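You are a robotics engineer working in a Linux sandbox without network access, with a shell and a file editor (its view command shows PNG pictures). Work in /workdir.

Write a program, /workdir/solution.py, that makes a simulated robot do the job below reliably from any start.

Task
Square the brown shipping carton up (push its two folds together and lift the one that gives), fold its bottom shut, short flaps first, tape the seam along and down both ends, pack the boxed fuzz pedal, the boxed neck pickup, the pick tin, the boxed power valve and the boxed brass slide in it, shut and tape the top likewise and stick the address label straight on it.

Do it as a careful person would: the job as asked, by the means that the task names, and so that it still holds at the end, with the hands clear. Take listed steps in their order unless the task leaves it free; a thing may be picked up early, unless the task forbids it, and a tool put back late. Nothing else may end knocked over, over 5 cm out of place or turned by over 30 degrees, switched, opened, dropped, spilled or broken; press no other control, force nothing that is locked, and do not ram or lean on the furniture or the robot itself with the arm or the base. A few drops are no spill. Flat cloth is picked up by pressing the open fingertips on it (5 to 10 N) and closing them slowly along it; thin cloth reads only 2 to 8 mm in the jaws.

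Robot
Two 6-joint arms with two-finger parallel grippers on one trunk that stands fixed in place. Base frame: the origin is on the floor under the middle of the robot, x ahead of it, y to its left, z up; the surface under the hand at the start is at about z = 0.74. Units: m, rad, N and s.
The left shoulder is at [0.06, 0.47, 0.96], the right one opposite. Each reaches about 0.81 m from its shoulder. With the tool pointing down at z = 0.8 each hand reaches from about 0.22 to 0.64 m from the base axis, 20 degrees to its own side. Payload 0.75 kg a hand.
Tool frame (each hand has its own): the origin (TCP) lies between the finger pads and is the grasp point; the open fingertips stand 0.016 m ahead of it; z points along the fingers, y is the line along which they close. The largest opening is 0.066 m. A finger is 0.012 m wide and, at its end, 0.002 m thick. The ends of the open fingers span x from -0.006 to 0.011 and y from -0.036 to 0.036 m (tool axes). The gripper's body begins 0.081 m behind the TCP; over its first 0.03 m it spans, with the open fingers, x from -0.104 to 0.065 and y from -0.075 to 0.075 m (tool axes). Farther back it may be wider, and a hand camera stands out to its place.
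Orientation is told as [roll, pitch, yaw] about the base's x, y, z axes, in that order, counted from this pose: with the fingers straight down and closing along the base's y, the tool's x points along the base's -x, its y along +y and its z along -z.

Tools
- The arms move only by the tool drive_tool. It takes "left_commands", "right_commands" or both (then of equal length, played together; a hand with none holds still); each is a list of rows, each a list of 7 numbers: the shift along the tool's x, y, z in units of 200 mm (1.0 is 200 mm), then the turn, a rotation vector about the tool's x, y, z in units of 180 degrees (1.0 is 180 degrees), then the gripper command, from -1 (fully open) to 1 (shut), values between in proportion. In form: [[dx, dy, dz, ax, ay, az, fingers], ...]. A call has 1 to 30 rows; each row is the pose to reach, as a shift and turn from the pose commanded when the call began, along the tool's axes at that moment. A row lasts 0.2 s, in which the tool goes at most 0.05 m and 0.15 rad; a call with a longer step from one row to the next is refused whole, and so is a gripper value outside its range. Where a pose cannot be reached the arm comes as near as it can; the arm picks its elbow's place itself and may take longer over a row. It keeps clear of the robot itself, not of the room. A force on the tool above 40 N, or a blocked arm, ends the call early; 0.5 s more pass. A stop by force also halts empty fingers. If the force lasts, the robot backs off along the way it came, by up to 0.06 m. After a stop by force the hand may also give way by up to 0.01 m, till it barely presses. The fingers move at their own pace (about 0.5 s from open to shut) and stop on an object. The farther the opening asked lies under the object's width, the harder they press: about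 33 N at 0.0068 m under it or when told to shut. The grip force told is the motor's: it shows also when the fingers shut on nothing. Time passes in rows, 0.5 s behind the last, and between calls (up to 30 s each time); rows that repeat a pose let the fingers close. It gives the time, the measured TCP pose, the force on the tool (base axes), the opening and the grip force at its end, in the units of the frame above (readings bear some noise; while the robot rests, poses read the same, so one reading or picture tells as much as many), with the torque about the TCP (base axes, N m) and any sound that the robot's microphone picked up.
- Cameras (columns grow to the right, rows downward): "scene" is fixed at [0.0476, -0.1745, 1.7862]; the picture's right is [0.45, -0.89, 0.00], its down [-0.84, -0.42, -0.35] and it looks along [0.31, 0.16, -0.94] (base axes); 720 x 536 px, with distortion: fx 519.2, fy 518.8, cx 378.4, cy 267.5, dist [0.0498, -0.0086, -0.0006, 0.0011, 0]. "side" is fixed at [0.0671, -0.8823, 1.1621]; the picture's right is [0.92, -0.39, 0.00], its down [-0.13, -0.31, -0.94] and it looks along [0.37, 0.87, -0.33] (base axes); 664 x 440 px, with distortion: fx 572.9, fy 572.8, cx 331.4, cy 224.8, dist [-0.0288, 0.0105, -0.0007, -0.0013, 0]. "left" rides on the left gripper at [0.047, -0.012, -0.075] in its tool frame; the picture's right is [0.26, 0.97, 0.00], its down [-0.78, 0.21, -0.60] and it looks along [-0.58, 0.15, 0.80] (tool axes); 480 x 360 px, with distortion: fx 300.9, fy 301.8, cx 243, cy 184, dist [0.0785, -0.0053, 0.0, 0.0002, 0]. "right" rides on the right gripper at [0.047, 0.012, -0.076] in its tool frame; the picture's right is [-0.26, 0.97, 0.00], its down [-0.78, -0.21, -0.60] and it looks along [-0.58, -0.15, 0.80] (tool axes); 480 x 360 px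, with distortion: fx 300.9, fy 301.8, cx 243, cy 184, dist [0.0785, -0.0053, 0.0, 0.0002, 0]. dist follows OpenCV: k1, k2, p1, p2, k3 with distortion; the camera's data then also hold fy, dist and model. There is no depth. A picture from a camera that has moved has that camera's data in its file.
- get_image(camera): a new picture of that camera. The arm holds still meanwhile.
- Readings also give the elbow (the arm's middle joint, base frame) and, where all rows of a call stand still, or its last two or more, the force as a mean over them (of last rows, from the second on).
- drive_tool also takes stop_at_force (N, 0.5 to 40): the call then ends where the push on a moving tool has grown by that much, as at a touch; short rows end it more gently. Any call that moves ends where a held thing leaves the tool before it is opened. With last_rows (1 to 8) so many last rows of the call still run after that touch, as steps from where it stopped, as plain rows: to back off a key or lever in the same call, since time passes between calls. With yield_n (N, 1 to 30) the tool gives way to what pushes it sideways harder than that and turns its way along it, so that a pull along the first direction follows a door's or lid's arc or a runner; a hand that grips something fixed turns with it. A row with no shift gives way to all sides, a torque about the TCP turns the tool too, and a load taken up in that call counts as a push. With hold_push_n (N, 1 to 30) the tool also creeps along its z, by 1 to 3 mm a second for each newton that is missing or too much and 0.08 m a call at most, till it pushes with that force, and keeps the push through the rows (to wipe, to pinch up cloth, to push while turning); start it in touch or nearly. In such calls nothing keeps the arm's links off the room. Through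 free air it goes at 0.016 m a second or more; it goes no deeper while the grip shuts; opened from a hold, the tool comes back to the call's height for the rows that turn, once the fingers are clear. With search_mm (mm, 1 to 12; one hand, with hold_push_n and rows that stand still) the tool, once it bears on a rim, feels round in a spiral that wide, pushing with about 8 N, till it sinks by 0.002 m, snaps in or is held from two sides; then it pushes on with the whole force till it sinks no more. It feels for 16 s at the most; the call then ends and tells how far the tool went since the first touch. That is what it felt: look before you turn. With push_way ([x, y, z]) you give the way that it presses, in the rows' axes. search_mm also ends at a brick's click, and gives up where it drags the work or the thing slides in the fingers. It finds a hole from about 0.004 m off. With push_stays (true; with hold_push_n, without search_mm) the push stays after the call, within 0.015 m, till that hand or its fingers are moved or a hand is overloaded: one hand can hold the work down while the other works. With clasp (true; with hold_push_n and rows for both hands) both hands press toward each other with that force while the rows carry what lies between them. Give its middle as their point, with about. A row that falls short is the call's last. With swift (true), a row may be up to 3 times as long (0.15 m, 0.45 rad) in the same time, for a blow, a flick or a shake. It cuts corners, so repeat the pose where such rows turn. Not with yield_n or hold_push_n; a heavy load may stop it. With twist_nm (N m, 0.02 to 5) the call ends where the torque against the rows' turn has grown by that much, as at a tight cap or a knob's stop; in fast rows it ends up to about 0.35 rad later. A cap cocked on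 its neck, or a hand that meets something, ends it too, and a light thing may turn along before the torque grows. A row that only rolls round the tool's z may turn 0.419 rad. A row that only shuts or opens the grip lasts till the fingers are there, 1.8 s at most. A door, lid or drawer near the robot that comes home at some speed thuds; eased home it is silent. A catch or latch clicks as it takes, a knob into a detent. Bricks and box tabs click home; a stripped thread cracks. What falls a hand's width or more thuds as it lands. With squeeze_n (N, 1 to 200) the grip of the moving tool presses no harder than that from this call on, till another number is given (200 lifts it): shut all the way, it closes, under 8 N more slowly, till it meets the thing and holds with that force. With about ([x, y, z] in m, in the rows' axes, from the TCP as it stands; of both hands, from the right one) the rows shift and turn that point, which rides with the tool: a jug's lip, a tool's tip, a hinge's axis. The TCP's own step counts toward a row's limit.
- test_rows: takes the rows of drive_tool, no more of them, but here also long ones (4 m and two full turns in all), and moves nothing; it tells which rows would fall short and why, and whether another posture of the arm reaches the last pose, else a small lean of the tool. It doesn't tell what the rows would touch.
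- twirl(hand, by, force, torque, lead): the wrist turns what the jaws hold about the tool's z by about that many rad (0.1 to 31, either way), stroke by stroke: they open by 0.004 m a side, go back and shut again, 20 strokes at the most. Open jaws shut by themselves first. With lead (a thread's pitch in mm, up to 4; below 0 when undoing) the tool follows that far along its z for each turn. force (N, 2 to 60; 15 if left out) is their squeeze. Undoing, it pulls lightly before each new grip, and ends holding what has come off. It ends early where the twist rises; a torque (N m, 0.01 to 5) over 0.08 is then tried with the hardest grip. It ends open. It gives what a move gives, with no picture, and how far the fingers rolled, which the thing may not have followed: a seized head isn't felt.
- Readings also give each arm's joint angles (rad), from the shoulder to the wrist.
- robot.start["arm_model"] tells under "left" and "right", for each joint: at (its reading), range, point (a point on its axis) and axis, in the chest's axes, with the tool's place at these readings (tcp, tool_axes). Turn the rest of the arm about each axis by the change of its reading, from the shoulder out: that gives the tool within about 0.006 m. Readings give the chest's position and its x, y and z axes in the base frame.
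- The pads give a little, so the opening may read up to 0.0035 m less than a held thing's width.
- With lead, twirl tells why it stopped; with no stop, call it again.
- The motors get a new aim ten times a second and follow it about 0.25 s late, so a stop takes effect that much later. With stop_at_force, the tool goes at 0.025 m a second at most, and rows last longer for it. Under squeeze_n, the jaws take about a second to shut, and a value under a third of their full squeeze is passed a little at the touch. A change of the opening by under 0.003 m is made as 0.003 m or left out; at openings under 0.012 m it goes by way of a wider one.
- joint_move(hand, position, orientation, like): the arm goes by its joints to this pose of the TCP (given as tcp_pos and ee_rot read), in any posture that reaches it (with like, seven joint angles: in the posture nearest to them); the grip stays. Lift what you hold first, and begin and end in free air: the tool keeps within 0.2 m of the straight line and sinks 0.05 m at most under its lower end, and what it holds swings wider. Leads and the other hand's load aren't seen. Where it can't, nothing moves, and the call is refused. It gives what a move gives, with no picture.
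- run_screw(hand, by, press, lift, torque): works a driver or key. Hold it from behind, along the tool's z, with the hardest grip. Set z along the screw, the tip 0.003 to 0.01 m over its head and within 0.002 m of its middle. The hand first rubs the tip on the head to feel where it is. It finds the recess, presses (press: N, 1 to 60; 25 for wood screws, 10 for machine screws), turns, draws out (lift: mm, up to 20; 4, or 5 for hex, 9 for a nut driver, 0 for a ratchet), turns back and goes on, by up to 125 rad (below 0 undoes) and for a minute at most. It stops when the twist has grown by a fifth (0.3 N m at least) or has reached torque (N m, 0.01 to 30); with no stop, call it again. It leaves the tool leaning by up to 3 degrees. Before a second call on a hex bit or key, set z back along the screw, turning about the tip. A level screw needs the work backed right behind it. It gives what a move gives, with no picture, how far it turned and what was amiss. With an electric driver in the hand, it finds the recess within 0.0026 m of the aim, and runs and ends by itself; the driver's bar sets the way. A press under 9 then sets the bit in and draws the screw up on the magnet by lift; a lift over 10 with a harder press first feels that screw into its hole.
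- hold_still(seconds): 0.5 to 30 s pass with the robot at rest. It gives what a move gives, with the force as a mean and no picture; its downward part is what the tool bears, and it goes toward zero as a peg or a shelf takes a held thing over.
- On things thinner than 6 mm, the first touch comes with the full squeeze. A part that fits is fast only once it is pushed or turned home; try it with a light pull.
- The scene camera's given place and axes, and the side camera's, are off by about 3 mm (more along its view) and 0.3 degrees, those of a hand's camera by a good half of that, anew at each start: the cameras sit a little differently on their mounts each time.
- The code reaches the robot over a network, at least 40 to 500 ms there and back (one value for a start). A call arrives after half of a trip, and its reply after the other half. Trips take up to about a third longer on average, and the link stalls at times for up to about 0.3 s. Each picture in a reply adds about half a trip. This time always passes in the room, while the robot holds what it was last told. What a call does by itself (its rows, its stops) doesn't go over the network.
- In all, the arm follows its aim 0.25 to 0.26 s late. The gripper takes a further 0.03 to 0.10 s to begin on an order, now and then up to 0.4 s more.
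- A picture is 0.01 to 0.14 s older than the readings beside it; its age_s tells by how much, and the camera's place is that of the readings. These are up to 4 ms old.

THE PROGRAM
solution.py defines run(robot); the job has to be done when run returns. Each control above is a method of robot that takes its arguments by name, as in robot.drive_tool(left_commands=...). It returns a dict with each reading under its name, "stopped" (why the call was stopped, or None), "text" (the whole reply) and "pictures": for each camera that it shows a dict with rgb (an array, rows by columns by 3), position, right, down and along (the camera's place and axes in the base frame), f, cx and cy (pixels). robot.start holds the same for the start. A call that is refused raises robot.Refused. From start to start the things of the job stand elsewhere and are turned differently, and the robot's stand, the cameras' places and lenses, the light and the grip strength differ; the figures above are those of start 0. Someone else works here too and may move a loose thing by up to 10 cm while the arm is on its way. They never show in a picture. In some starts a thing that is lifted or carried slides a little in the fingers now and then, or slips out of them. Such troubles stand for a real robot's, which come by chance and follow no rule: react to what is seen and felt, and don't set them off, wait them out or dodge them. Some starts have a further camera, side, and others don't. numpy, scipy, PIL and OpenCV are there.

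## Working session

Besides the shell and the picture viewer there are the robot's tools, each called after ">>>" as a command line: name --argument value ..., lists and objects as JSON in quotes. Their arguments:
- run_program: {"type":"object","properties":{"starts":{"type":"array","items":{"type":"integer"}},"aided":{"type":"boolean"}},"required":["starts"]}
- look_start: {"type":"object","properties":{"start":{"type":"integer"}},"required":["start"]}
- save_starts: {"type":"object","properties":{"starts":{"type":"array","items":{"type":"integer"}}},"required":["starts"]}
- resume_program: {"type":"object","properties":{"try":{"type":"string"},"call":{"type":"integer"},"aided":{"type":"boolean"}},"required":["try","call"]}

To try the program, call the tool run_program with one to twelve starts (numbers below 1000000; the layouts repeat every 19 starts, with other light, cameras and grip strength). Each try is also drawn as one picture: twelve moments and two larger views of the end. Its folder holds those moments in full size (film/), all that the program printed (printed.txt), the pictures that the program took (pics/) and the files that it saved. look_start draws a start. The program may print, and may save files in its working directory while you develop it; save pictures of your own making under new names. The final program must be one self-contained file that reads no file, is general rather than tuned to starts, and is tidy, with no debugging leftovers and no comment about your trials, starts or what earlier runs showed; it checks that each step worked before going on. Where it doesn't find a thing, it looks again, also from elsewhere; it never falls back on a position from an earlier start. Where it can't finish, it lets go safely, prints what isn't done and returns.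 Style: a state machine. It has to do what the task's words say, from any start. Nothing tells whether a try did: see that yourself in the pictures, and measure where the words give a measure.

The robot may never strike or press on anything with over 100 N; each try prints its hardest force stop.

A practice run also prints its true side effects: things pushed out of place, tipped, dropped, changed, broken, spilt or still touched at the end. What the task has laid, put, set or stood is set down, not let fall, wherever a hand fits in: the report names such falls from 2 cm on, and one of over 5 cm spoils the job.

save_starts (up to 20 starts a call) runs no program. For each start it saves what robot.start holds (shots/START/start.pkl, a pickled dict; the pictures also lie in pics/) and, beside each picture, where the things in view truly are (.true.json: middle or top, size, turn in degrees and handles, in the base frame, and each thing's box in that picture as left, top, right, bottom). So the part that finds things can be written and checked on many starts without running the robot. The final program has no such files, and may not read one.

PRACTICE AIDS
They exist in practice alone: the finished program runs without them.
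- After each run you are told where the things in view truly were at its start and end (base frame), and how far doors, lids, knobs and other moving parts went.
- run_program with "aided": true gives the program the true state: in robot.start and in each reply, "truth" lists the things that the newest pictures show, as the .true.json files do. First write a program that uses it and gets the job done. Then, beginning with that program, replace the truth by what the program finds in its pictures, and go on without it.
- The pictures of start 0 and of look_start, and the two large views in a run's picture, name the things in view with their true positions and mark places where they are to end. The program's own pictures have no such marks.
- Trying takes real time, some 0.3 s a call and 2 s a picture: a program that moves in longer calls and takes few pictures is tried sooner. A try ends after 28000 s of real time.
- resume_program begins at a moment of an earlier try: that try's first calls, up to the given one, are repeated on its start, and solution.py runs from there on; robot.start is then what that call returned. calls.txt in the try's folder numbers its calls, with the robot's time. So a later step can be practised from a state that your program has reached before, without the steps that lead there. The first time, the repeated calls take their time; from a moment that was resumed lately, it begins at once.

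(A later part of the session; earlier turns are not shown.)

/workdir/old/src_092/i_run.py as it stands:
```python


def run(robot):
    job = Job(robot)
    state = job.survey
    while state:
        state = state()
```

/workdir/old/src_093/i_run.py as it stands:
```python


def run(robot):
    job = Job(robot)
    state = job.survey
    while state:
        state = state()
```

```bash
cd /workdir && cat src/h_job.py
```

```text
# ---------------------------------------------------------------- the job

LOOK_ROUND = [(0.34, -0.69, 2.46, 0.05, 1.23, -0.14), (-0.04, -0.39, 2.25, 0.02, 1.01, -1.54),
              (0.36, 0.27, 1.58, 0.19, 1.40, -1.08), (0.69, 0.16, 1.85, -0.58, 0.58, -0.18),
              (0.64, 0.21, 1.73, 0.55, 0.67, 0.37), (0.79, 0.23, 1.62, -0.13, 0.88, 0.36),
              (1.15, -0.07, 2.02, -0.27, 1.49, 1.00), (1.09, -0.05, 1.94, -0.29, 1.02, 2.39),
              (0.93, -0.33, 2.17, -0.02, 1.04, 1.65)]
TAPING_YAW = 65 * DEG
# The force (N) between the folds at each angle (degrees) of the opening carton.
SQUARING = ((2, 8), (4, 17), (7, 21), (11, 21), (16, 17), (23, 12), (32, 8), (45, 6), (60, 5), (75, 4), (90, 4))
# Shifts of the viewpoint for looking again, and from the tray to the parts of the bench where a lost box may lie.
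ASIDES = [vec(x, y, 0) for x, y in ((0, 0), (-0.04, 0.05), (0.04, -0.05), (-0.04, -0.05), (0.04, 0.05))]
ROUND_TRAY = [vec(x, y, 0) for x, y in ((0, 0), (0.05, -0.05), (-0.08, -0.12), (-0.08, 0.12), (0.12, 0.12), (0.12, -0.2))]


def down(**forces):
    return {side: -Z * force for side, force in forces.items()}


def seek(look, asides=ASIDES):
    """Looks from one place after another, till what is sought is seen."""
    for aside in asides:
        try:
            return look(aside)
        except (Unseen, OutOfReach) as trouble:
            last = trouble
    raise Unseen(last)


class Job:
    """The state machine: each state does one step and returns the next state."""

    def __init__(self, robot):
        self.body = Body(robot)
        self.left, self.right = self.body.left, self.body.right
        self.sight = Sight(self.body)
        self.tray = self.spots = self.gun = self.gun_home = self.carton = self.expected = self.taken_from = None
        self.folded, self.strips, self.taped = set(), collections.Counter(), set()      # by stance
        self.to_pack, self.heights, self.label = list(PACKING), dict.fromkeys((None, *PACKING), 0), "unused"
        self.load = {}      # for a hand that holds something: the state that deals with it after a mishap

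    def expect(self, stance, pose, **shape):
        self.expected = Carton(stance, flat_frame(*pose[:2, 3], LEVELS[stance], yaw_of(pose)), **shape)
        return self.inspect

    def placed(self, spot, across=0.02, along=0.02, turn=10):
        miss = inv(self.spots[spot]) @ self.carton.pose
        return abs(miss[0, 3]) < across and abs(miss[1, 3]) < along and abs(yaw_of(miss)) < turn * DEG

    def watching(self, aside):
        """Both hands up where their cameras look at the carton from either side."""
        target = np.minimum(self.expected.pose[:3, 3] + aside, (0.45, 9, 0.86))
        return [arm.peering(leaning(arm.sign * Y, 25, arm.sign * X), target, 0.47 - (target[2] - TABLE) / 5)
                for arm in (self.left, self.right)]

    def look_at_carton(self, aside):
        self.body.swing(*self.watching(aside), openings={side: OPENING for side in SIDES if side not in self.load})
        possible = {stance: SHUT if stance in self.taped else CREASED if stance in self.folded else UPRIGHT
                    for stance in (("bottom", "side", "top") if self.taped else ("tube", "bottom"))}
        return self.sight.carton(self.expected._replace(pose=shifted(self.expected.pose, 2 * aside)), possible)

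    # ------------------------------------------------------------ looking and deciding

    def survey(self):
        """Looks round to calibrate the arms, and lays out the work spots between the tray and the tape gun."""
        body = self.body
        body.swing(*(leaning(Y, 0, Y, (0.27, sign * 0.58, 1.06)) for sign in (1, -1)),
                   openings=dict(left=OPENING, right=OPENING))
        views = [body.look("scene")]
        for angles in LOOK_ROUND:
            body.swing(vec(*angles), vec(*angles))
            views += [body.look(side) for side in SIDES]
        calibrate(body, views)
        self.tray, self.gun = seek(lambda aside: self.sight.station(views, 2 * aside))
        x, y = self.tray[:2, 3]
        middle = max(0.38, x - 0.06), np.clip(0, y - 0.375, y - 0.255), TABLE
        self.spots = {"flat": flat_frame(max(0.325, x - 0.09), y - 0.305, TABLE, 0),
                      "bottom": flat_frame(*middle, 0), "taping": flat_frame(*middle, TAPING_YAW),
                      "top": flat_frame(max(0.335, x - 0.11), min(0.06, y - 0.256), TABLE, 0)}
        return self.expect("tube", flat_frame(x, y - 0.325, TABLE, 0), rack=2)

    def inspect(self):
        """Looks at the carton and goes on with the step that it is ready for."""
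        self.carton = self.expected = seek(self.look_at_carton)
        stance, _, rack, (near, far, _) = self.carton
        if stance == "tube":
            if rack > 68:
                return self.stand_up
            return self.square if rack > 10 or self.placed("flat", 0.015, 0.006, 3) else self.centre
        if stance == "side":
            return self.set_upright
        if min(near, far) > 36:
            self.folded.add(stance)
        if self.strips[stance] > 1 or self.strips[stance] and self.sight.tape_on(self.carton):
            self.taped.add(stance)
        if stance in self.taped:
            if stance == "top":
                return self.see_to_label
            return self.lay_down if self.placed("bottom") else self.turn_back
        if stance in self.folded:
            return self.tape if self.placed("taping", 0.015, 0.015, 6) else self.turn_to_tape
        if stance == "bottom" and abs(rack - 90) > 5.5 or not (
                self.placed(stance, 0.04, 0.04, 17) if max(near, far) < -15 else self.placed(stance)):
            return self.true_up
        if stance == "top" and self.to_pack:
            return self.take_good if max(near, far) < -22 else self.spread
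        return self.spread if near > 15 or 15 < far < 36 else self.fold

    def see_to_label(self):
        if "right" in self.load:
            return self.stick_label
        if self.label == "unused":
            return self.take_label if self.placed("taping", 0.025, 0.025, 10) else self.turn_to_tape
        if self.label == "laid":
            return self.press_label
        if self.sight.label_on(self.carton.pose @ LABEL_PLACE):
            self.label = "straight"
        return self.report

    def recover(self):
        """Backs the hands off what they touch, and sees to what they hold before anything else."""
        for arm in (self.left, self.right):
            arm.resync()
        for side, arm in sorted(self.body.arms.items(), key=lambda item: item[0] in self.load):
            with contextlib.suppress(Trouble):
                if side not in self.load:
                    self.body.fingers(arm, arm.opening + 0.012)
                    self.body.line(**{side: arm.aim @ frame((0, 0, -0.05))}, speed=0.06)
            with contextlib.suppress(Trouble):
                rise = Z * np.clip(1.06 - arm.aim[2, 3], 0.02, 0.25)
                self.body.line(**{side: [shifted(arm.aim, rise * 0.7), shifted(arm.aim, rise + arm.sign * Y * 0.08)]},
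                               speed=0.1)
        return next(iter(self.load.values()), self.inspect if self.spots else self.survey)

    def give_up(self):
        """Puts back what the hands hold, or else sets it down where it is, and draws them clear."""
        for side in list(self.load):
            arm = self.body.arms[side]
            with contextlib.suppress(Trouble):
                self.load[side]()
            if self.load.pop(side, None):
                with contextlib.suppress(Trouble):
                    self.body.lower(arm, shifted(arm.aim, Z * (TABLE - arm.tip[2])))
            arm.carry()
        self.recover()
        return self.report

    def report(self):
        steps = {"squaring the carton": self.carton and self.carton.stance != "tube",
                 "shutting and taping the bottom": "bottom" in self.taped,
                 "packing the " + ", ".join(self.to_pack): not self.to_pack,
                 "shutting and taping the top": "top" in self.taped,
                 "sticking the label on straight": self.label == "straight"}
        undone = [step for step, done in steps.items() if not done]
        print("Not done: " + "; ".join(undone) + "." if undone else "The carton is packed, taped and labelled.")

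    # ------------------------------------------------------------ erecting

    def centre(self):
        """Slides the flat carton to the middle between the tray and the tape gun."""
        body, flat, goal = self.body, self.carton.pose, self.spots["flat"]

        def on_top(carton, lift=0.0):
            return [leaning(sign * Y, 24, Y, apply(carton, (0, sign * 0.115, 0.009 + lift))) for sign in (1, -1)]

        body.swing(*on_top(flat, 0.09), openings=dict(left=0, right=0))
        self.sight.check_unmoved(self.carton)
        body.both(on_top(flat, 0.02), free=True)
        body.both(on_top(flat), speed=0.05, rows=4, pushes=down(left=4, right=4))
        body.both(*(on_top(blend(flat, goal, t)) for t in (0.25, 0.5, 0.75, 1)), speed=0.08,
                  pushes=down(left=4, right=4))
        body.both(on_top(goal, 0.02), on_top(goal, 0.09), free=True)
        return self.expect("tube", goal, rack=2)

    def square(self):
        """Pushes the folds together, lifts the right one, and leans the tube over so that it stays square."""
        body, start = self.body, self.carton.rack if self.carton.rack > 6 else 2
        flat = self.carton.pose @ frame((np.clip(self.gun[0, 3] - 0.042 - self.carton.pose[0, 3], -0.035, 0), 0, 0))
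        along, fork = flat[:3, 1], 0.026
        half, rise = LONG + 0.07 * np.cos(start * DEG), 0.14 * np.sin(start * DEG) - 0.005

        def hands(y_left, z_left, y_right, z_right, opening=0.0, lean=22):
            return flat @ at_fold(y_left, z_left, lean), flat @ at_fold(y_right, z_right, -15, opening)

        def apart(by, z):
            return hands(half + by, z, -half - by, z + rise)

        body.swing(*apart(0.01, 0.12), openings=dict(left=0, right=0))
        body.both(apart(0.01, 0.06), free=True)
        self.sight.check_unmoved(self.carton)
        body.both(apart(0.01, 0.012), speed=0.1, free=True)
        body.both(apart(0.01, -0.003), speed=0.03)
        low = self.left.tip[2] - TABLE + 0.0025
        high = self.right.tip[2] - TABLE + 0.0078 if start == 2 else rise + 0.005
        body.both(hands(half + 0.01, low + 0.004, -half - 0.01, high + 0.012), speed=0.05, free=True)
        body.both(hands(half + 0.008, low + 0.003, -half - 0.007, high + 0.008, fork), speed=0.05, free=True,
                  openings=dict(right=fork))
        body.both(hands(half + 0.007, low, -half - 0.006, high, fork), speed=0.02, free=True)
        body.settle(0.0007)
        fork = self.right.opening
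        body.both(hands(half - 0.002, low, -half + 0.006, high, fork), speed=0.02)
        y_left = apply(inv(flat), self.left.tip)[1]
        y_right = apply(inv(flat) @ self.right.pose, (0, -fork / 2, TIP))[1]

        def open_to(angle, force):
            """Tells how far the left fold has been pushed in, and by how much the folds hold the hands apart."""
            cos, sin = np.cos(angle * DEG), np.sin(angle * DEG)
            inward, downward = unit(vec(0.2 + 0.14 * cos, 0.14 * sin)) * force
            closed = np.cos(start * DEG) - cos
            body.both(hands(y_left - 0.12 * closed, low + np.interp(angle, (7, 32), (0, 0.004)),
                            y_right + 0.02 * closed, high - rise + 0.14 * sin - 0.005,
                            fork, np.interp(angle, (55, 88), (22, 43))), speed=0.08, rows=3,
                      pushes=dict(left=-along * inward, right=along * inward - Z * downward))
            return closed, (self.left.miss - self.right.miss) @ along

        for angle, force in (step for step in SQUARING if step[0] >= start):
            for harder in (force, 23, 27, 30):
                closed, stuck = open_to(angle, harder)
                if angle > 35 or stuck < angle / 5000:
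                    break
            else:
                open_to(start, 5)
                body.both(apart(0.01, 0.012), speed=0.05)
                raise Trouble("the carton does not open")
        top = flat @ at_fold(y_right + 0.02 * closed, high - rise + 0.139, 4, fork)
        body.line(right=top, rows=5, pushes=dict(right=along - Z * 7))
        body.line(left=[shifted(self.left.aim, along * 0.02 + Z * 0.03), shifted(self.left.aim, along * 0.09 + Z * 0.2)],
                  free=True)

        def over(angle):
            hand = turned(top, flat[:3, 0] * (angle - 88) * DEG / 2, apply(top, Z * TIP))
            return shifted(hand, 0.14 * (along * (np.cos(88 * DEG) - np.cos(angle * DEG)) + Z * (np.sin(angle * DEG) - 1)))

        body.line(right=[over(94), over(100)], speed=0.06, pushes=dict(right=along * 2 - Z * 3))
        body.line(right=[over(angle) for angle in range(106, 137, 6)], speed=0.06, pushes=dict(right=along * 2 - Z * 3))
        body.line(right=[shifted(self.right.pose, Z * 0.03 - along * 0.02),
                         shifted(self.right.pose, Z * 0.09 - along * 0.1)], speed=0.05)
        return self.expect("tube", self.carton.pose @ frame((0, y_left - 0.12 * closed - LONG - 0.016, 0)), rack=79)

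    def tip_over(self, core, outline, point, opening, roll, tilt, turn, goal):
        """Clasps the carton by its ends, gives it a quarter turn about its seam and sets it down at a goal."""
        body, drift = self.body, np.zeros((2, 3))

        def hands(pose, out=0.0, lift=0.0):
            return [shifted(pose @ hand, Z * lift - off) for hand, off in zip(prongs(point, roll, tilt, out), drift)]

        def tipped(share):
            pose = blend(core, goal, share) @ frame(axes=rot(Y * turn * DEG * share))
            return shifted(pose, Z * (TABLE - apply(pose, outline)[:, 2].min()))

        def squeeze(pose, force):
            return dict(left=-pose[:3, 1] * force, right=pose[:3, 1] * force)

        body.swing(*(arm.posture(hand, -1) for arm, hand in zip((self.left, self.right), hands(core, 0.09, 0.2))),
                   openings=dict(left=opening, right=opening))
        body.both(hands(core, 0.045, 0.1), free=True)
        self.sight.check_unmoved(self.carton)
        body.both(hands(core, 0.022), free=True)
        body.settle()
        body.both(hands(core), speed=0.03, pushes=squeeze(core, 2))
        body.both(hands(core), rows=3, pushes=squeeze(core, 7))
        drift[:, 0] = self.left.miss[0], self.right.miss[0]
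        body.both(hands(core), rows=3, pushes=squeeze(core, 8))
        body.both(*(hands(tipped(share), lift=0.015) for share in np.linspace(0, 1, 7)), pushes=squeeze(goal, 8))
        body.both(hands(tipped(1), lift=-0.002), speed=0.04, pushes=squeeze(goal, 6))
        body.both(hands(tipped(1), 0.02), speed=0.05, free=True)
        body.both(hands(tipped(1), 0.04, 0.03), hands(tipped(1), 0.09, 0.18), free=True)

    def stand_up(self):
        """Stands the squared tube on its top flaps."""
< truncated lines 273-410 >
...   arm.carry(2.5, apply(inv(GUN_GRIP), (-0.047, 0, 0)), apply(inv(GUN_GRIP), ROLLER))
        body.line(right=way[1:-1], speed=0.1, holding=True)
        arm.carry(4.5, apply(inv(GUN_GRIP), (0.02, 0, 0)), arm.point)
        body.line(right=way[-1], speed=0.12, holding=True)

    def return_gun(self):
        """Stands the gun on its nose where it lay, and lets it sink on its side."""
        body, arm, way = self.body, self.right, self.gun_way(shifted(self.gun_home, -Y * 0.005))
        if arm.opening < HANDLE / 2:
            arm.carry()
            del self.load["right"]
            raise Trouble("the tape gun has slipped out")
        body.line(right=[way[-1], shifted(way[-2], Z * 0.02)], speed=0.12)
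        body.line(right=way[-2], speed=0.05)
        arm.carry(2.5, apply(inv(GUN_GRIP), (-0.047, 0, 0)), arm.point)
        body.line(right=way[-3::-1], speed=0.1)
        arm.carry()
        del self.load["right"]
        body.fingers(arm, 0.04, rows=4)
        body.line(right=[way[0] @ frame((0, 0, -0.05)), shifted(way[2], Z * 0.17)], speed=0.1, free=True)
        return self.inspect

    def tape(self):
        """Holds the flaps shut and runs the gun up the far end, along the seam and down the near end."""
        body, stand = self.body, self.carton.pose
        along = stand[:3, 1]
        end, top = LONG + 0.0015 + ROLLER_RADIUS, 0.0015 + ROLLER_RADIUS
        astride = stand @ touching(leaning(Y, 42, X, (0, 0.075, 0)), Z)
        beside = stand @ touching(leaning(X, 38, Y, (0.057, 0.02, 0)), Z)
        body.swing(left=[shifted(astride, Z * 0.14 + along * 0.03), shifted(astride, Z * 0.07)],
                   openings=dict(left=OPENING))
        self.sight.check_unmoved(self.carton)
        body.settle(sides=["left"])
        body.line(left=[shifted(astride, Z * 0.04), astride], speed=0.06, openings=dict(left=[OPENING, 0.04]),
                  pushes=down(left=8))
        self.take_gun()

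        def roll(*places, push=Z * 0, twist=0.0, aside=0.0, speed=0.08, **options):
            body.line(right=[stand @ shifted(taping(roller + Y * twist, *place), X * aside) for place in places],
                      pushes=dict(right=stand[:3, :3] @ push), holding=True, speed=speed, **options)

        def hover(place):
            roll(place, speed=0.12, free=True)
            body.settle(0.002, sides=["right"])

        def line_up(place):
            """Holds the roller over the seam, and sees from the other hand how far it hangs to the side."""
            hover(place)
            roller[2] -= self.sight.roller(stand, arm.pose @ inv(GUN_GRIP) @ frame(roller - ROLLER))

        def press(place, normal, push, aside=0.0):
            """Rolls to a place on a face, and learns where the roller is from how the hand is held off."""
            face = (stand @ taping(roller, *place) @ inv(GUN_GRIP))[:3, :3].T @ stand[:3, :3] @ normal
            give = np.sign(face[1]) * TWIST
            for _ in range(4):
                twist = give * (arm.opening - shut)
                roll(place, push=push, twist=twist, aside=aside, speed=0.05, rows=2)
                proud = arm.miss @ stand[:3, :3] @ normal
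                roller[:2] -= face[:2] * np.clip(proud + face[1] * (give * (arm.opening - shut) - twist), -0.008, 0.008)
                if abs(proud) < 0.002:
                    break

        def lay(normal, way, *places):
            """Presses the tape on stretch by stretch, harder wherever it is not heard to come off the roll."""
            force, lead, silent = 6, 0.0, 0
            for place in places:
                body.sounds = []
                for more, on, aside in ((0, 0, 0), (0.7, 0.007, 0), (1, -0.005, 0.008), (1, 0.003, -0.008), (2, 0.01, 0)):
                    press(np.add(place, (*way[1:] * (lead + on), 0, 0)), normal, way - normal * (force + more), aside)
                    if "rip" in body.sounds:
                        force, lead, silent = min(7, force + more), np.clip(lead + on * 0.7, -0.007, 0.007), 0
                        roller[2] += aside / 2
                        break
                else:
                    silent += 1
                if silent > 1:
                    raise Trouble("the tape does not take")

        arm, roller, shut = self.right, ROLLER.copy(), self.right.opening
        ready = stand @ taping(roller, -0.085, 0.05 + LEVELS["bottom"] - stand[2, 3], 86)
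        body.line(right=shifted(ready, -stand[:3, 0] * 0.1), speed=0.12, holding=True)
        line_up((-0.085, top + 0.025, 86))
        roll((-0.085, top + 0.02, 86), aside=-0.045)
        press((-0.085, top, 86), Z, -Z * 3, -0.045)
        roll((-0.085, top + 0.015, 86), (-0.135, top + 0.015, 90), speed=0.12, aside=-0.045)
        hover((-0.135, -0.043, 92))
        probed = roller.copy()
        lay(-Y, Z, *((-end, z, 86 - 140 * z, 0) for z in (-0.043, -0.023, -0.004)))
        roll((-end - 0.006, -0.004, 86), (-end - 0.006, top + 0.02, 80))
        roller[1] = (roller[1] + probed[1]) / 2
        line_up((-0.094, top + 0.02, 76))
        lay(Z, Y, *((y, top, 76, 0) for y in np.linspace(-0.094, -0.01, 5)))
        self.expect(self.carton.stance, stand, flaps=SHUT)
        body.line(left=shifted(astride, Z * 0.03 + along * 0.02), speed=0.06)
        body.swing(left=[shifted(astride, Z * 0.07 + along * 0.06 + stand[:3, 0] * 0.1),
                         shifted(beside, Z * 0.04 + stand[:3, 0] * 0.03)])
        body.line(left=shifted(beside, Z * 0.015), free=True)
        body.settle(sides=["left"])
        body.line(left=beside, speed=0.05, pushes=down(left=10))
        lay(Z, Y, *((y, top, 76 - 120 * y, 0) for y in np.linspace(0.011, 0.092, 5)))
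        roll((0.095, top + 0.012, 62), (end + 0.015, top + 0.012, 40))
        hover((end + 0.015, -0.006, 31, 8))
        lay(Y, -Z, *((end, z, 31 - 50 * z, 8) for z in (-0.006, -0.026, -0.045)))
        self.strips[self.carton.stance] += 1
        roll((0.135, -0.04, 35, 8), (0.15, 0.03, 45), (0.15, 0.1, 55), speed=0.1)
        body.line(left=[shifted(beside, Z * 0.04), shifted(beside, Z * 0.12 + stand[:3, 0] * 0.18)], free=True)
        roll((0.15, 0.1 + LEVELS["bottom"] - stand[2, 3], 55), speed=0.1)
        return self.return_gun

    # ------------------------------------------------------------ packing

    def spread(self):
        """Bends the long flaps outward, so that a hand fits in between them."""
        body, (stance, stand, _, (near, far, short)) = self.body, self.carton

        def flaps(angle, lift=0.0, inward=0.0):
            return [stand @ inside_long_flap(sign, angle + inward * max(0, now), lift) for sign, now in ((1, far), (-1, near))]

        body.swing(*(shifted(hand, Z * 0.06) for hand in flaps(0, 0.02, 1)), openings=dict(left=0, right=0))
        self.sight.check_unmoved(self.carton)
        body.both(flaps(0, 0.02, 1), free=True)
        body.settle()
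        body.both(*(flaps(-angle) for angle in np.linspace(0, 80, 7)), speed=0.08, pushes=down(left=3, right=3))
        body.both(flaps(-55), flaps(-30, 0.005), [shifted(hand, Z * 0.08) for hand in flaps(-20, 0.01)], speed=0.1,
                  free=True)
        return self.expect(stance, stand, flaps=(-35, -35, short))

    def look_for_good(self, aside):
        middle = self.tray[:3, 3] + aside
        self.body.swing(left=self.left.peering(leaning(Y, 30, X), middle, 0.36))
        return self.sight.good(self.to_pack[0], middle)

    def grip_on(self, good):
        """The handier of the two ways to grip one of the goods, in its frame."""
        arm, choices = self.left, []
        for yaw in (90, -90):
            hand = good.pose @ flat_frame(0, 0, 0, yaw * DEG) @ on_good(self.to_pack[0])
            if hand[0, 3] < 0.28 and abs(hand[0, 1]) > 0.7:
                hand = turned(hand, Y * 8 * DEG, apply(hand, Z * TIP))
            with contextlib.suppress(OutOfReach):
                q = arm.posture(hand)
                choices.append((min(arm.slack(q), 0.3) - 0.05 * abs(q[5]), inv(good.pose) @ hand))
        if not choices:
            raise OutOfReach(f"the {self.to_pack[0]} is out of reach")
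        return max(choices, key=lambda choice: choice[0])[1]

    def take_good(self):
        """Picks up the next of the goods, unless it has slipped into the carton already."""
        body, arm, name = self.body, self.left, self.to_pack[0]
        try:
            good = seek(self.look_for_good, ROUND_TRAY)
        except Unseen:
            body.swing(left=arm.peering(leaning(Y, 40, X), self.carton.pose[:3, 3], 0.26))
            if not self.sight.good_inside(name, self.carton.pose):
                raise
            self.to_pack.pop(0)
            return self.inspect
        grip = self.grip_on(good)
        body.swing(left=arm.peering(good.pose @ grip, good.pose[:3, 3], 0.19))
        good = self.sight.good_close_by(name, good)
        hand = good.pose @ grip
        body.line(left=shifted(hand, Z * 0.03), openings=dict(left=min(OPENING, good.size[1] + 0.018)), free=True)
        body.settle(sides=["left"])
        if body.lower(arm, hand) > 0.007:
            raise Trouble(f"the fingers do not get round the {name}")
        body.fingers(arm, 0, rows=6, squeeze_n=12)
        width, self.heights[name] = sorted(GOODS[name][1:], key=lambda side: abs(side - 0.001 - arm.opening))
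        if not -0.007 < arm.opening - width < 0.004:
            raise Trouble(f"the {name} is not in the grip")
        self.load["left"], self.taken_from = self.return_good, hand
        body.line(left=shifted(hand, Z * 0.08), holding=True)
        return self.stow_good

    def stow_good(self):
        """Sets what the left hand holds down at its place in the carton."""
        body, arm, name = self.body, self.left, self.to_pack[0]
        (x, y, under), width, grip = PACKING[name], arm.opening, on_good(name)
        floor = TABLE + 0.006 + self.heights[under]
        place = self.carton.pose @ frame((x, y, floor + self.heights[name] - LEVELS["top"]))
        tilt = np.sign(x) * (0 if under else 9) * DEG
        hand = shifted(place @ frame(axes=rot(-Y * tilt)) @ grip, Z * (0.002 + abs(tilt) * width / 2))
        above = place @ shifted(turned(grip, -X * 8 * DEG, Z * 0), (-x / 2, 0, LEVELS["top"] + FLAP + 0.015 - floor))
        body.swing(left=[shifted(above, Y * 0.2), above], holding=True)
        self.sight.check_unmoved(self.carton)
        body.line(left=shifted(hand, Z * 0.065), holding=True, free=True)
        body.settle(0.002, sides=["left"])
        short = body.lower(arm, hand, holding=True)
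        if arm.opening < 0.015:
            raise Trouble(f"the {name} has slipped out")
        if place[2, 3] + short > LEVELS["top"] - 0.008:
            raise Trouble(f"the {name} finds no room in the carton")
        del self.load["left"]
        self.to_pack.pop(0)
        arm.aim_q = arm.q + arm.offset
        body.fingers(arm, min(OPENING, width + 0.01), rows=4)
        body.line(left=[shifted(hand, Z * 0.065), above], speed=0.1)
        return self.inspect

    def return_good(self):
        body, arm, hand = self.body, self.left, self.taken_from
        if arm.opening > 0.015:
            body.swing(left=[shifted(hand, Z * 0.2), shifted(hand, Z * 0.06)])
            body.lower(arm, hand)
        del self.load["left"]
        body.fingers(arm, arm.opening + 0.012, rows=4)
        body.line(left=shifted(arm.aim, Z * 0.05), speed=0.1)
        return self.inspect

    # ------------------------------------------------------------ labelling

    def look_for_label(self, aside):
        guess = frame((*(self.tray[:2, 3] + aside[:2] - (0.068, 0.722)), FEEDER_TOP))
        self.body.swing(right=self.right.peering(leaning(-Y, 30, -X), guess[:3, 3], 0.28))
        return self.sight.label(guess, 0.09)

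    def take_label(self):
        """Gets a finger under the label's free corner, tips it up, and pinches it off the feeder."""
        body, label = self.body, seek(self.look_for_label)
        beside = shifted(under_label(0, 0.036), -Y * 0.022)
        body.swing(right=[label @ shifted(beside, Z * 0.13), label @ shifted(beside, Z * 0.05 - Y * 0.04)])
        label = self.sight.label(label, 0.025)
        body.line(right=[label @ shifted(beside, Z * 0.03), label @ beside], speed=0.06, free=True,
                  openings=dict(right=0.036))
        body.settle(sides=["right"])
        body.line(right=label @ under_label(0, 0.036), speed=0.03)
        body.line(right=[label @ under_label(8, 0.028), label @ under_label(15, 0.02)], speed=0.03, rows=4,
                  openings=dict(right=[0.028, 0.02]))
        body.line(right=label @ under_label(20, 0), rows=5, openings=dict(right=[0]), squeeze_n=200)
        self.load["right"] = self.inspect
        body.line(right=[label @ under_label(42, 0), shifted(label @ under_label(42, 0), Z * 0.1)], speed=0.06)
        return self.inspect

    def stick_label(self):
        """Sees how the label hangs in the right hand, lays it in its place, and holds it there with the left."""
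        body, arm, place = self.body, self.right, self.carton.pose @ LABEL_PLACE

        def look(aside):
            body.swing(left=self.watching(aside)[0])
            return self.sight.held_label(place @ frame(Z * 0.037, rot(-X * 14 * DEG)))

        body.swing(right=[arm.posture(place @ at_label(-0.014, z, 10), -1) for z in (0.16, 0.043)])
        body.settle(sides=["right"])
        self.sight.check_unmoved(self.carton)
        try:
            seen = seek(look)
        except Unseen:
            del self.load["right"]
            raise
        hand = place @ inv(flat_frame(*seen[:2, 3], place[2, 3] + 0.04, yaw_of(seen))) @ arm.aim
        body.swing(left=shifted(place @ on_label(0.015, 0.12), Y * 0.08), openings=dict(left=0.04))
        body.line(right=shifted(hand, Z * 0.02), speed=0.05, free=True)
        body.settle(sides=["right"])
        body.line(right=hand, speed=0.03)
        body.line(left=place @ on_label(0.015, 0.025), free=True)
        body.settle(sides=["left"])
        body.line(left=place @ on_label(0.015), speed=0.04, pushes=down(left=7))
        del self.load["right"]
        self.label = "laid"
        body.line(right=shifted(hand, Z * 0.007), rows=4, openings=dict(right=[0.016]))
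        body.line(right=shifted(arm.aim, -place[:3, 1] * 0.035), speed=0.03)
        body.line(right=shifted(arm.aim, Z * 0.12 - place[:3, 1] * 0.05), free=True)
        return self.press_label

    def press_label(self):
        body, arm, place = self.body, self.left, self.carton.pose @ LABEL_PLACE
        for along in (-0.005, -0.025, -0.042, 0.028, 0.042):
            body.line(left=[shifted(arm.aim, Z * 0.015), place @ on_label(along, 0.015)], speed=0.08,
                      openings=dict(left=0.04))
            body.line(left=place @ on_label(along), speed=0.05, rows=3, pushes=down(left=7))
        self.label = "pressed"
        body.line(left=[shifted(arm.aim, Z * 0.03), shifted(arm.aim, Z * 0.1 + Y * 0.08)], speed=0.08)
        return self.inspect
```

```bash
cd /workdir && sed -n 270,412p src/h_job.py; cat src/i_run.py
```

```text
    def stand_up(self):
        """Stands the squared tube on its top flaps."""
        core = self.carton.pose @ frame((0, -0.03 / np.tan(self.carton.rack * DEG), WIDE + BOARD))
        outline = [(x * (DEEP + FLAP), 0, z * (WIDE + BOARD)) for x in (1, -1) for z in (1, -1)]
        self.tip_over(core, outline, vec(0, 0, 0.036), OPENING, -45, 11.5, 90, self.spots["bottom"])
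        return self.expect("bottom", self.spots["bottom"], rack=87)

    def lay_down(self):
        """Lays the carton on its side, the taped bottom toward the robot."""
        outline = [(x * (WIDE + BOARD), 0, z) for x in (1, -1) for z in (DEEP + BOARD, -DEEP - FLAP)]
        self.tip_over(self.carton.pose @ frame((0, 0, -DEEP)), outline, vec(0.039, 0, 0), OPENING, 45, 15, -90,
                      self.spots["bottom"])
        return self.expect("side", self.spots["bottom"])

    def set_upright(self):
        outline = [(x, 0, z * (WIDE + BOARD)) for x in (-DEEP - BOARD, DEEP + FLAP) for z in (1, -1)]
        self.tip_over(self.carton.pose @ frame((0, 0, WIDE + BOARD)), outline, vec(0.033, 0, 0.047), 0.044, 60, 17, -90,
                      self.spots["top"])
        return self.expect("top", self.spots["top"])

    def turn(self, spot, diagonal=1, squeeze=0.001):
        """Brings the standing carton to a spot by two of its upright edges."""
        body, stand = self.body, self.carton.pose
        goal = shifted(self.spots[spot], Z * (stand[2, 3] - TABLE))
        wide = 0.025 + 0.05 * abs(np.cos(self.carton.rack * DEG))
        body.swing(*at_corners(stand, diagonal, wide, 0.07), openings=dict(left=0.04, right=0.04))
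        self.sight.check_unmoved(self.carton)
        body.both(at_corners(stand, diagonal, wide), free=True)
        body.settle()
        body.both(at_corners(stand, diagonal, -squeeze), speed=0.05)
        body.both(*(at_corners(blend(stand, goal, share), diagonal, -squeeze) for share in np.linspace(0, 1, 9)[1:]),
                  speed=0.12)
        body.both(at_corners(goal, diagonal, 0.02), at_corners(goal, diagonal, 0.02, 0.09), free=True)
        return self.expect(self.carton.stance, goal, flaps=self.carton.flaps)

    def true_up(self):
        """Squares the standing carton by its long diagonal and sets it straight."""
        if self.carton.rack < 87 and abs(yaw_of(self.carton.pose)) < 30 * DEG:
            return self.turn(self.carton.stance, -1, 0.005)
        return self.turn(self.carton.stance)

    def turn_to_tape(self):
        return self.turn("taping")

    def turn_back(self):
        return self.turn("bottom")

    # ------------------------------------------------------------ closing

    def move(self, left=(), right=(), **options):
        """Takes the hands through poses given in the carton's frame."""
        self.body.line(*([self.carton.pose @ hand for hand in path] or None for path in (left, right)), **options)

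    def push_long_flap(self, sign, start):
        """The right hand folds the far (1) or near (-1) long flap flat, and stays on it."""
        body, move, inward = self.body, self.move, -sign * self.carton.pose[:3, 0]
        behind = on_long_flap(sign, start, 0.012)
        move(right=[shifted(behind, Z * 0.045 - Y * 0.07), shifted(behind, Z * 0.045)], free=True)
        body.settle(0.002, sides=["right"])
        move(right=[behind], speed=0.08, free=True)
        for end, push in ((10, inward * 4), (35, inward * 5 - Z * 2), (60, inward * 3 - Z * 4), (92, -Z * 7)):
            if end > start:
                move(right=[on_long_flap(sign, angle) for angle in np.linspace(start, end, 4)], speed=0.06,
                     pushes=dict(right=push))
                start = end
            if self.right.miss[2] > 0.02:
                raise Trouble("the long flap jams")

    def fold_short_flaps(self):
        """Folds the short flaps in, and keeps both down with the open left hand."""
        body, stand = self.body, self.carton.pose

        def hands(angle, lift=0.0):
            return stand @ spanning(angle, lift), stand @ on_short_flap(angle * 1.08, lift)

        body.swing(*(shifted(hand, Z * 0.08) for hand in hands(0, 0.03)), openings=dict(left=OPENING, right=0))
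        self.sight.check_unmoved(self.carton)
        body.both([shifted(hand, Z * 0.03) for hand in hands(0, 0.015)], free=True)
        body.settle()
        body.both(hands(0, 0.012), speed=0.08, free=True)
        body.both(*(hands(angle) for angle in np.linspace(0, 98, 9)), speed=0.08, pushes=down(left=3, right=3))
        self.move(right=[on_short_flap(80, 0.005), shifted(on_short_flap(70, 0.02), Z * 0.04 - Y * 0.05)], speed=0.08)

    def fold(self):
        """Folds the far long flap over the short ones and holds it down while the near one is folded."""
        body, move, (stance, stand, _, (near, far, _)) = self.body, self.move, self.carton
        if far < 36:
            self.fold_short_flaps()
        else:
            body.swing(shifted(stand @ spanning(98), Z * 0.12), shifted(stand @ on_long_flap(1, far), Z * 0.1 - Y * 0.07),
                       openings=dict(left=OPENING, right=0))
        self.push_long_flap(1, far)
        holding = touching(leaning(Y, 25, Y, (0.035, 0.045, 0)), Z)
        move([shifted(spanning(98), (0, 0.01, 0.03)), shifted(holding, (-0.03, 0.02, 0.06)), shifted(holding, Z * 0.04)],
             openings=dict(left=[OPENING, 0, 0]), speed=0.1, free=True, squeeze_n=200)
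        body.fingers(self.left, 0, rows=2)
        body.settle(0.002, sides=["left"])
        move([holding], speed=0.06, pushes=down(left=9))
        move(right=[shifted(on_long_flap(1, 90), Z * 0.04), shifted(on_long_flap(1, 90), Z * 0.07 - Y * 0.09)], free=True)
        self.push_long_flap(-1, near)
        move([shifted(holding, by) for by in ((0.01, 0, 0.03), (0.03, 0, 0.06), (0, 0.1, 0.1))],
             [on_long_flap(-1, 60, 0.003), on_long_flap(-1, 40, 0.02), shifted(on_long_flap(-1, 40, 0.02), Z * 0.05 - Y * 0.09)],
             speed=0.1, free=True)
        return self.expect(stance, stand, flaps=CREASED)

    # ------------------------------------------------------------ taping

    def gun_way(self, gun):
        """The hand's poses from the grip, leaning as little as its wrist allows, up to where the gun is in the air."""
        for roll in range(6, 26, 2):
            grip = turned(GUN_GRIP, X * roll * DEG, GUN_GRIP[:3, 3] * (1, 1, 0))
            with contextlib.suppress(OutOfReach):
                q = self.right.posture(gun @ grip, -1)
                if q[3] < 0 and self.right.slack(q) > 0.02:
                    way = [gun @ gun_on_nose(share) @ grip for share in (0, 0.1, 0.25, 0.4, 0.6, 0.8, 1)]
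                    return way + [shifted(turned(way[-1], -Z * 10 * DEG, way[-1][:3, 3]), Z * 0.22)]
        raise OutOfReach("the tape gun is out of reach")

    def look_for_gun(self, aside):
        guess, arm = shifted(self.gun, aside), self.right
        looking = turned(GUN_GRIP, X * 20 * DEG, Z * 0)
        self.body.swing(right=arm.posture(arm.peering(looking, guess[:3, 3], 0.3), -1))
        return self.sight.gun(guess)

    def take_gun(self):
        """Grips the handle as deep as the bench allows and tips the gun up over its nose."""
        body, arm = self.body, self.right
        self.gun = seek(self.look_for_gun)
        if self.gun_home is None:
            self.gun_home = self.gun
        way = self.gun_way(self.gun)
        body.line(right=way[0] @ frame((0, 0, -0.07)), openings=dict(right=0.04), free=True)
        body.settle(sides=["right"])
        body.line(right=way[0], speed=0.08, free=True)
        body.settle(sides=["right"])
        body.fingers(arm, 0, rows=5, squeeze_n=200)
        if abs(arm.opening - HANDLE) > 0.004:
            raise Trouble("the tape gun's handle is not in the grip")
        self.load["right"] = self.return_gun
        arm.carry(2.5, apply(inv(GUN_GRIP), (-0.047, 0, 0)), apply(inv(GUN_GRIP), ROLLER))
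        body.line(right=way[1:-1], speed=0.1, holding=True)
        arm.carry(4.5, apply(inv(GUN_GRIP), (0.02, 0, 0)), arm.point)


MOST_VISITS = {"inspect": 70, "recover": 14, "take_good": 12, "stow_good": 10}     # for each other state 7


def run(robot):
    job, visits = Job(robot), collections.Counter()
    state = job.survey
    while state:
        name = state.__name__
        visits[name] += 1
        if visits[name] > MOST_VISITS.get(name, 7):
            state = job.give_up
        try:
            state = state()
        except Trouble as trouble:
            print(f"{name}: {trouble}")
            state = job.recover
```

```bash
cd /workdir && cat src/a_geom.py src/b_arm.py
```

```text
import collections
import contextlib
import itertools
import re

import cv2
import numpy as np
from scipy.ndimage import maximum_filter
from scipy.optimize import least_squares
from scipy.spatial.transform import Rotation

TABLE = 0.74
X, Y, Z = np.eye(3)
DEG = np.pi / 180
SIDES = ("left", "right")


class Trouble(Exception):
    """A step did not work out."""


class OutOfReach(Trouble):
    """An arm cannot get to a pose."""


class Unseen(Trouble):
    """A thing was not found in the pictures."""


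# ---------------------------------------------------------------- geometry

def vec(*values):
    return np.array(values, float)


def unit(v):
    return np.asarray(v, float) / np.linalg.norm(v, axis=-1, keepdims=True)


def norm(v):
    return float(np.linalg.norm(v))


def wrap(angle, period=2 * np.pi):
    return (angle + period / 2) % period - period / 2


def rot(v):
    angle = norm(v)
    if angle < 1e-12:
        return np.eye(3)
    x, y, z = np.asarray(v) / angle
    k = np.array([[0, -z, y], [z, 0, -x], [-y, x, 0]])
    return np.eye(3) + np.sin(angle) * k + (1 - np.cos(angle)) * k @ k


def rotvec(matrix):
    return Rotation.from_matrix(matrix).as_rotvec()


def frame(origin=(0, 0, 0), axes=np.eye(3)):
    pose = np.eye(4)
    pose[:3, :3], pose[:3, 3] = axes, origin
    return pose


def flat_frame(x, y, z, yaw):
    return frame((x, y, z), rot(Z * yaw))


def yaw_of(pose):
    return np.arctan2(pose[1, 0], pose[0, 0])


def inv(pose):
    return frame(-pose[:3, :3].T @ pose[:3, 3], pose[:3, :3].T)


def apply(pose, points):
    return np.asarray(points, float) @ pose[:3, :3].T + pose[:3, 3]


def shifted(pose, by):
    return frame(by) @ pose


def turned(pose, by, about):
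    return frame(about - rot(by) @ about, rot(by)) @ pose


def blend(a, b, t):
    turn = rotvec(b[:3, :3] @ a[:3, :3].T)
    return frame(a[:3, 3] + t * (b[:3, 3] - a[:3, 3]), rot(turn * t) @ a[:3, :3])


def gap(a, b):
    """Distance and angle between two poses."""
    return norm(a[:3, 3] - b[:3, 3]), norm(rotvec(a[:3, :3].T @ b[:3, :3]))


def tool(point, along, closing, ahead=0.0):
    """The tool pose that has the place `ahead` of the TCP at `point`."""
    z = unit(along)
    y = unit(closing - z * np.dot(closing, z))
    return frame(point - z * ahead, np.column_stack([np.cross(y, z), y, z]))


# ---------------------------------------------------------------- arms

JOINTS = [0, 1, 3, 4, 5, 6]
TOOL_DOWN = np.diag([-1.0, 1, -1])
TIP = 0.016
OPENING = 0.066
REACH = 0.578
STIFFNESS = vec(80, 215, 215, 62, 250, 14)


def camera_pose(picture):
    axes = np.column_stack([picture["right"], picture["down"], picture["along"]])
    return frame(picture["position"], Rotation.from_matrix(axes).as_matrix())


class Arm:
    """Kinematics of one arm, with the correction from its readings to its true pose."""

    def __init__(self, start, side):
        model = start["arm_model"][side]
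        chest = np.array(start["chest position"])
        self.side = side
        self.sign = 1 if side == "left" else -1
        self.home = np.array(model["at"])[JOINTS]
        self.limits = np.array(model["range"])[JOINTS]
        self.points = np.array(model["point"])[JOINTS] + chest
        self.axes = unit(np.array(model["axis"])[JOINTS])
        axes = Rotation.from_matrix(np.array(model["tool_axes"]).T).as_matrix()
        self.tcp = frame(np.array(model["tcp"]) + chest, axes)
        self.offset = np.zeros(6)
        self.mount = np.eye(4)
        self.grip = -1.0
        self.carry()
        self.read(start)
        self.resync()
        self.camera = inv(self.reading) @ camera_pose(start["pictures"][side])

    def read(self, reply):
        turn = Rotation.from_euler("xyz", reply[self.side + "_ee_rot"]).as_matrix()
        self.reading = frame(reply[self.side + "_tcp_pos"], turn @ TOOL_DOWN)
        self.q = self.solve(self.reading, np.array(reply[self.side + "_joint angles"])[JOINTS])[0]
        self.force = np.array(reply[self.side + "_ft_force"])
        self.opening = reply[self.side + "_finger_gap"]

    def carry(self, weight=0.0, middle=Z * 0, point=Z * TIP):
        """Tells what the hand bears, and with which point it pushes (both in the tool's frame)."""
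        self.weight, self.middle, self.point = weight, middle, point

    def resync(self):
        self.command, self.aim_q = self.reading.copy(), self.q + self.offset
        self.rubbing, self.push = np.zeros(6), np.zeros(3)

    def ordered(self, q, rubbing, push):
        """The pose to order so that the soft, rubbing joints come to q with the fingertips pushing."""
        now, places, axes = self.chain(q - self.offset)
        radius = norm(((now[:3, 3] + places[4]) / 2 - self.points[1])[:2])
        trail = rubbing * vec(0.0045, 0.024 * radius, 0.007, 0.003, 0.003, 0.006)
        torque = (np.cross(axes, apply(now, self.point) - places) @ push
                  + np.cross(axes, apply(now, self.middle) - places) @ Z * self.weight)
        return self.forward(q - self.offset + trail + torque / STIFFNESS)

    def learn(self, share):
        """In free air, what is left between aim and pose is an error in the tracked command."""
        miss = self.reading @ inv(self.forward(self.aim_q - self.offset))
        self.command = blend(self.command, miss @ self.command, share)

    def chain(self, q):
        """Tool pose, joint places and joint axes at the angles q."""
        turn, shift, places, axes = np.eye(3), np.zeros(3), [], []
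        for point, axis, angle in zip(self.points, self.axes, q - self.home):
            places.append(turn @ point + shift)
            axes.append(turn @ axis)
            step = rot(axes[-1] * angle)
            turn, shift = step @ turn, step @ (shift - places[-1]) + places[-1]
        return frame(shift, turn) @ self.tcp, np.array(places), np.array(axes)

    def forward(self, q):
        return self.chain(q)[0]

    def solve(self, pose, q):
        """The joint angles near q for a tool pose, and the error that is left."""
        for _ in range(40):
            now, places, axes = self.chain(q)
            error = np.r_[pose[:3, 3] - now[:3, 3], 0.2 * rotvec(pose[:3, :3] @ now[:3, :3].T)]
            if norm(error) < 2e-5:
                break
            jac = np.vstack([np.cross(axes, now[:3, 3] - places).T, 0.2 * axes.T])
            step = np.linalg.solve(jac.T @ jac + 1e-5 * np.eye(6), jac.T @ error)
            q = q + step * min(1, 0.4 / np.abs(step).max())
        return q, norm(error)

    def slack(self, q):
        """How far (rad) a posture is from the joints' ends and from a stretched elbow."""
        q = q - self.offset
        stretch = 6 * (REACH - norm(self.chain(q)[1][4] - self.points[1]))
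        return min((q - self.limits[:, 0]).min() - 0.04, (self.limits[:, 1] - q).min() - 0.04, stretch)

    def posture(self, pose, wrist_bend=1):
        """The elbow-up posture for a tool pose, with the wrist bent down (1) or up (-1)."""
        pose = self.eased(pose)
        wrist = apply(pose, (0, 0, -0.2)) - self.points[1]
        heading = np.arctan2(wrist[1], wrist[0]) * self.axes[0, 2]
        distance = min(norm(wrist), 0.6)
        half = np.arccos(distance / 0.606)
        rise = np.arctan2(wrist[2], norm(wrist[:2]))
        q = vec(heading, 1.374 - rise - half, 2 * half + 0.197, 0, 0, 0)
        now, _, axes = self.chain(q)
        forearm = now[:3, 2]
        bend = wrist_bend * np.cross(forearm, pose[:3, 2])
        q[4] = wrist_bend * np.arctan2(norm(bend), forearm @ pose[:3, 2])
        q[3] = np.arctan2(axes[3] @ np.cross(axes[4], bend), axes[4] @ bend)
        now, _, axes = self.chain(q)
        q[5] = np.arctan2(axes[5] @ np.cross(now[:3, 1], pose[:3, 1]), now[:3, 1] @ pose[:3, 1])
        q, error = self.solve(pose, q)
        if error > 1e-3 or self.slack(q) < -0.035:
            raise OutOfReach(f"the {self.side} hand cannot reach its goal")
        return q

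    def eased(self, pose):
        """Leans a hand that is just out of reach toward the shoulder, about the point that it works with."""
        point, shoulder = apply(pose, self.point), self.points[1]
        for _ in range(30):
            wrist = apply(pose, (0, 0, -0.2))
            if norm(wrist - shoulder) < REACH:
                break
            pose = turned(pose, unit(np.cross(wrist - point, shoulder - point)) * DEG / 2, point)
        return pose

    def peering(self, hand, target, distance):
        """Shifts a hand so that its camera sees a target above the fingers, from a distance."""
        camera = hand @ self.camera
        return shifted(hand, target - apply(camera, unit((-0.03, -0.22, 1)) * distance))

    @property
    def pose(self):
        return self.forward(self.q + self.offset)

    @property
    def aim(self):
        return self.forward(self.aim_q)

    @property
    def miss(self):
        """How far the point that the hand works with is off its aim."""
        return apply(self.pose, self.point) - apply(self.aim, self.point)

    @property
    def tip(self):
        return apply(self.pose, Z * TIP)


def grip_for(opening):
    return float(np.clip(1 - 2 * opening / OPENING, -1, 1))


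class Body:
    """Moves both arms along paths given in true poses, and takes pictures."""

    def __init__(self, robot):
        self.robot = robot
        self.left, self.right = (Arm(robot.start, side) for side in SIDES)
        self.arms = {"left": self.left, "right": self.right}
        self.scene_fix = np.eye(4)
        self.sounds = []

    def call(self, control, **arguments):
        try:
            return getattr(self.robot, control)(**arguments)
        except self.robot.Refused as refusal:
            raise Trouble(str(refusal)) from refusal

    def take(self, reply):
        self.sounds += re.findall(r"[a-z]+", str(reply.get("heard", "")))
        for arm in self.arms.values():
            arm.read(reply)
        return reply

    def play(self, tracks, free=False, pushes=None, holding=False, **options):
        """Runs one list of (joint angles, grip) per arm."""
        count = max(len(track) for track in tracks.values())
        plans = {}
        for side, track in tracks.items():
            arm = self.arms[side]
            q, rubbing, plans[side] = arm.aim_q, arm.rubbing, []
            ramp = np.zeros((count, 3))
            if pushes and side in pushes:
                ramp = np.linspace(arm.push, pushes[side], count + 1)[1:]
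            for (goal, grip), push in zip(track + track[-1:] * count, ramp):
                q, rubbing = goal, np.clip(rubbing + (goal - q) / 0.001, -1, 1)
                plans[side].append((arm.ordered(q, rubbing, push), grip, q, rubbing, push))
        k = 0
        while k < len(plans[side]):
            before = {s: plan[k - 1][0] if k else self.arms[s].command for s, plan in plans.items()}
            if any(d > 0.049 or a > 0.147 for d, a in (gap(before[s], plans[s][k][0]) for s in plans)):
                for side, plan in plans.items():
                    plan.insert(k, (blend(before[side], plan[k][0], 0.5), *plan[k][1:]))
            else:
                k += 1
        first = 0
        while first < k:
            rows = {}
            for side, plan in plans.items():
                arm, part = self.arms[side], plan[first:first + 30]
                steps = [(inv(arm.command) @ pose, grip) for pose, grip, *_ in part]
                rows[side + "_commands"] = [
                    [float(v) for v in (*(step[:3, 3] / 0.2), *(rotvec(step[:3, :3]) / np.pi), grip)]
                    for step, grip in steps]
                arm.command, arm.grip, arm.aim_q, arm.rubbing, arm.push = part[-1]
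            reply = self.take(self.call("drive_tool", **rows, **options))
            short = [key for key in reply if "out of reach" in key or "short" in key]
            for side in plans:
                if reply["stopped"] or any(side in key for key in short):
                    self.arms[side].resync()
            let_go = re.search(r"row (\d+).*held thing left", reply["stopped"] or "")
            if let_go and not holding:
                first += int(let_go[1]) - 1
                rest = {side: [(q, grip) for _, grip, q, *_ in plan[first:]] for side, plan in plans.items()}
                return self.play(rest, free, pushes, **options)
            if reply["stopped"]:
                raise Trouble(reply["stopped"])
            if short:
                raise OutOfReach(short[0])
            first += 30
        if free:
            for side in plans:
                self.arms[side].learn(0.6)

    def settle(self, within=0.001, tries=3, sides=SIDES):
        """Brings hands in free air closer to their aims."""
        for _ in range(tries):
            tracks = {}
            for side in sides:
                arm = self.arms[side]
                if norm(arm.force) > 22 and norm(arm.miss) > within:
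                    raise Trouble(f"the {side} hand is blocked")
                if norm(arm.miss) > within:
                    tracks[side] = [(arm.aim_q, arm.grip)]
                    arm.aim_q = arm.q + arm.offset
            if tracks:
                self.play(tracks, free=True)

    def lower(self, arm, pose, **options):
        """Goes down to a pose in short steps till something holds the hand up, and tells how far above it that is."""
        start = arm.aim
        for share in np.linspace(0, 1, int(gap(start, pose)[0] / 0.014) + 2)[1:]:
            self.line(**{arm.side: blend(start, pose, share)}, speed=0.07, **options)
            if arm.miss[2] > 0.006:
                break
        return arm.tip[2] - apply(pose, Z * TIP)[2]

    def line(self, left=None, right=None, speed=0.15, openings=None, rows=1, **options):
        """Takes the hands in step through poses, on straight lines."""
        paths = {side: [self.arms[side].aim] + (path if isinstance(path, list) else [path])
                 for side, path in zip(SIDES, (left, right)) if path is not None}
        legs = max(len(path) for path in paths.values()) - 1
        paths = {s: p + p[-1:] * (legs + 1 - len(p)) for s, p in paths.items()}
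        lengths = [max(max(d / (0.2 * speed), a / min(0.13, speed), 1e-6)
                       for d, a in (gap(p[k], p[k + 1]) for p in paths.values())) for k in range(legs)]
        marks = np.r_[0, np.cumsum(lengths)]
        times = np.interp(np.linspace(0, marks[-1], max(rows, int(marks[-1]) + 1) + 1)[1:], marks, np.arange(legs + 1))
        tracks = {}
        for side, path in paths.items():
            arm = self.arms[side]
            q, tracks[side] = arm.aim_q, []
            grip = [arm.grip]
            if openings and side in openings:
                wanted = openings[side]
                grip = grip + list(map(grip_for, wanted)) if isinstance(wanted, list) else [grip_for(wanted)]
            for t in times:
                k = min(int(t), legs - 1)
                q, error = arm.solve(arm.eased(blend(path[k], path[k + 1], t - k)), q)
                if error > 1e-3 or arm.slack(q) < -0.035:
                    raise OutOfReach(f"the {side} hand cannot reach along its way")
                tracks[side].append((q, float(np.interp(t, np.arange(len(grip)), grip))))
        self.play(tracks, **options)

    def swing(self, left=None, right=None, openings=None, **options):
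        """Takes the hands through poses in free air, by their joints."""
        tracks = {}
        for side, path in zip(SIDES, (left, right)):
            if path is None:
                continue
            arm = self.arms[side]
            q, tracks[side] = arm.aim_q, []
            grip = grip_for(openings[side]) if openings and side in openings else arm.grip
            for pose in path if isinstance(path, list) else [path]:
                goal = pose if pose.ndim == 1 else arm.posture(pose)
                fine = [arm.forward(q + (goal - q) * t) for t in np.linspace(0, 1, 21)]
                size = np.array([gap(a, b) for a, b in zip(fine, fine[1:])]) / (0.046, 0.138)
                count = int(max(20 * size.max(), np.abs(goal - q).max() / 0.2)) + 1
                tracks[side] += [(q + (goal - q) * (k + 1) / count, grip) for k in range(count)]
                q = goal
        with contextlib.suppress(OutOfReach):
            self.play(tracks, free=True, **options)
        for side, track in tracks.items():
            arm, (goal, grip) = self.arms[side], track[-1]
            if np.abs(arm.q + arm.offset - goal).max() > 0.6 or np.any(arm.aim_q != goal):
                self.change_posture(arm, goal - arm.offset)
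                self.play({side: [(goal, grip)] * 2}, free=True, **options)

    def change_posture(self, arm, q):
        """Takes an arm to a posture that it did not find by itself along the rows."""
        pose = arm.forward(q)
        angles = Rotation.from_matrix(pose[:3, :3] @ TOOL_DOWN).as_euler("xyz")
        self.take(self.call("joint_move", hand=arm.side, position=pose[:3, 3].tolist(), orientation=angles.tolist(),
                            like=np.insert(q, 2, 0).tolist()))
        arm.resync()

    def both(self, *pairs, **options):
        """Takes the hands through pairs of poses."""
        self.line(*map(list, zip(*pairs)), **options)

    def fingers(self, arm, opening, rows=3, **options):
        """Sets the opening of a hand where it stands."""
        self.play({arm.side: [(arm.aim_q, grip_for(opening))] * rows}, **options)

    def look(self, camera):
        return View(self.call("get_image", camera=camera)["pictures"][camera], camera, self)
```

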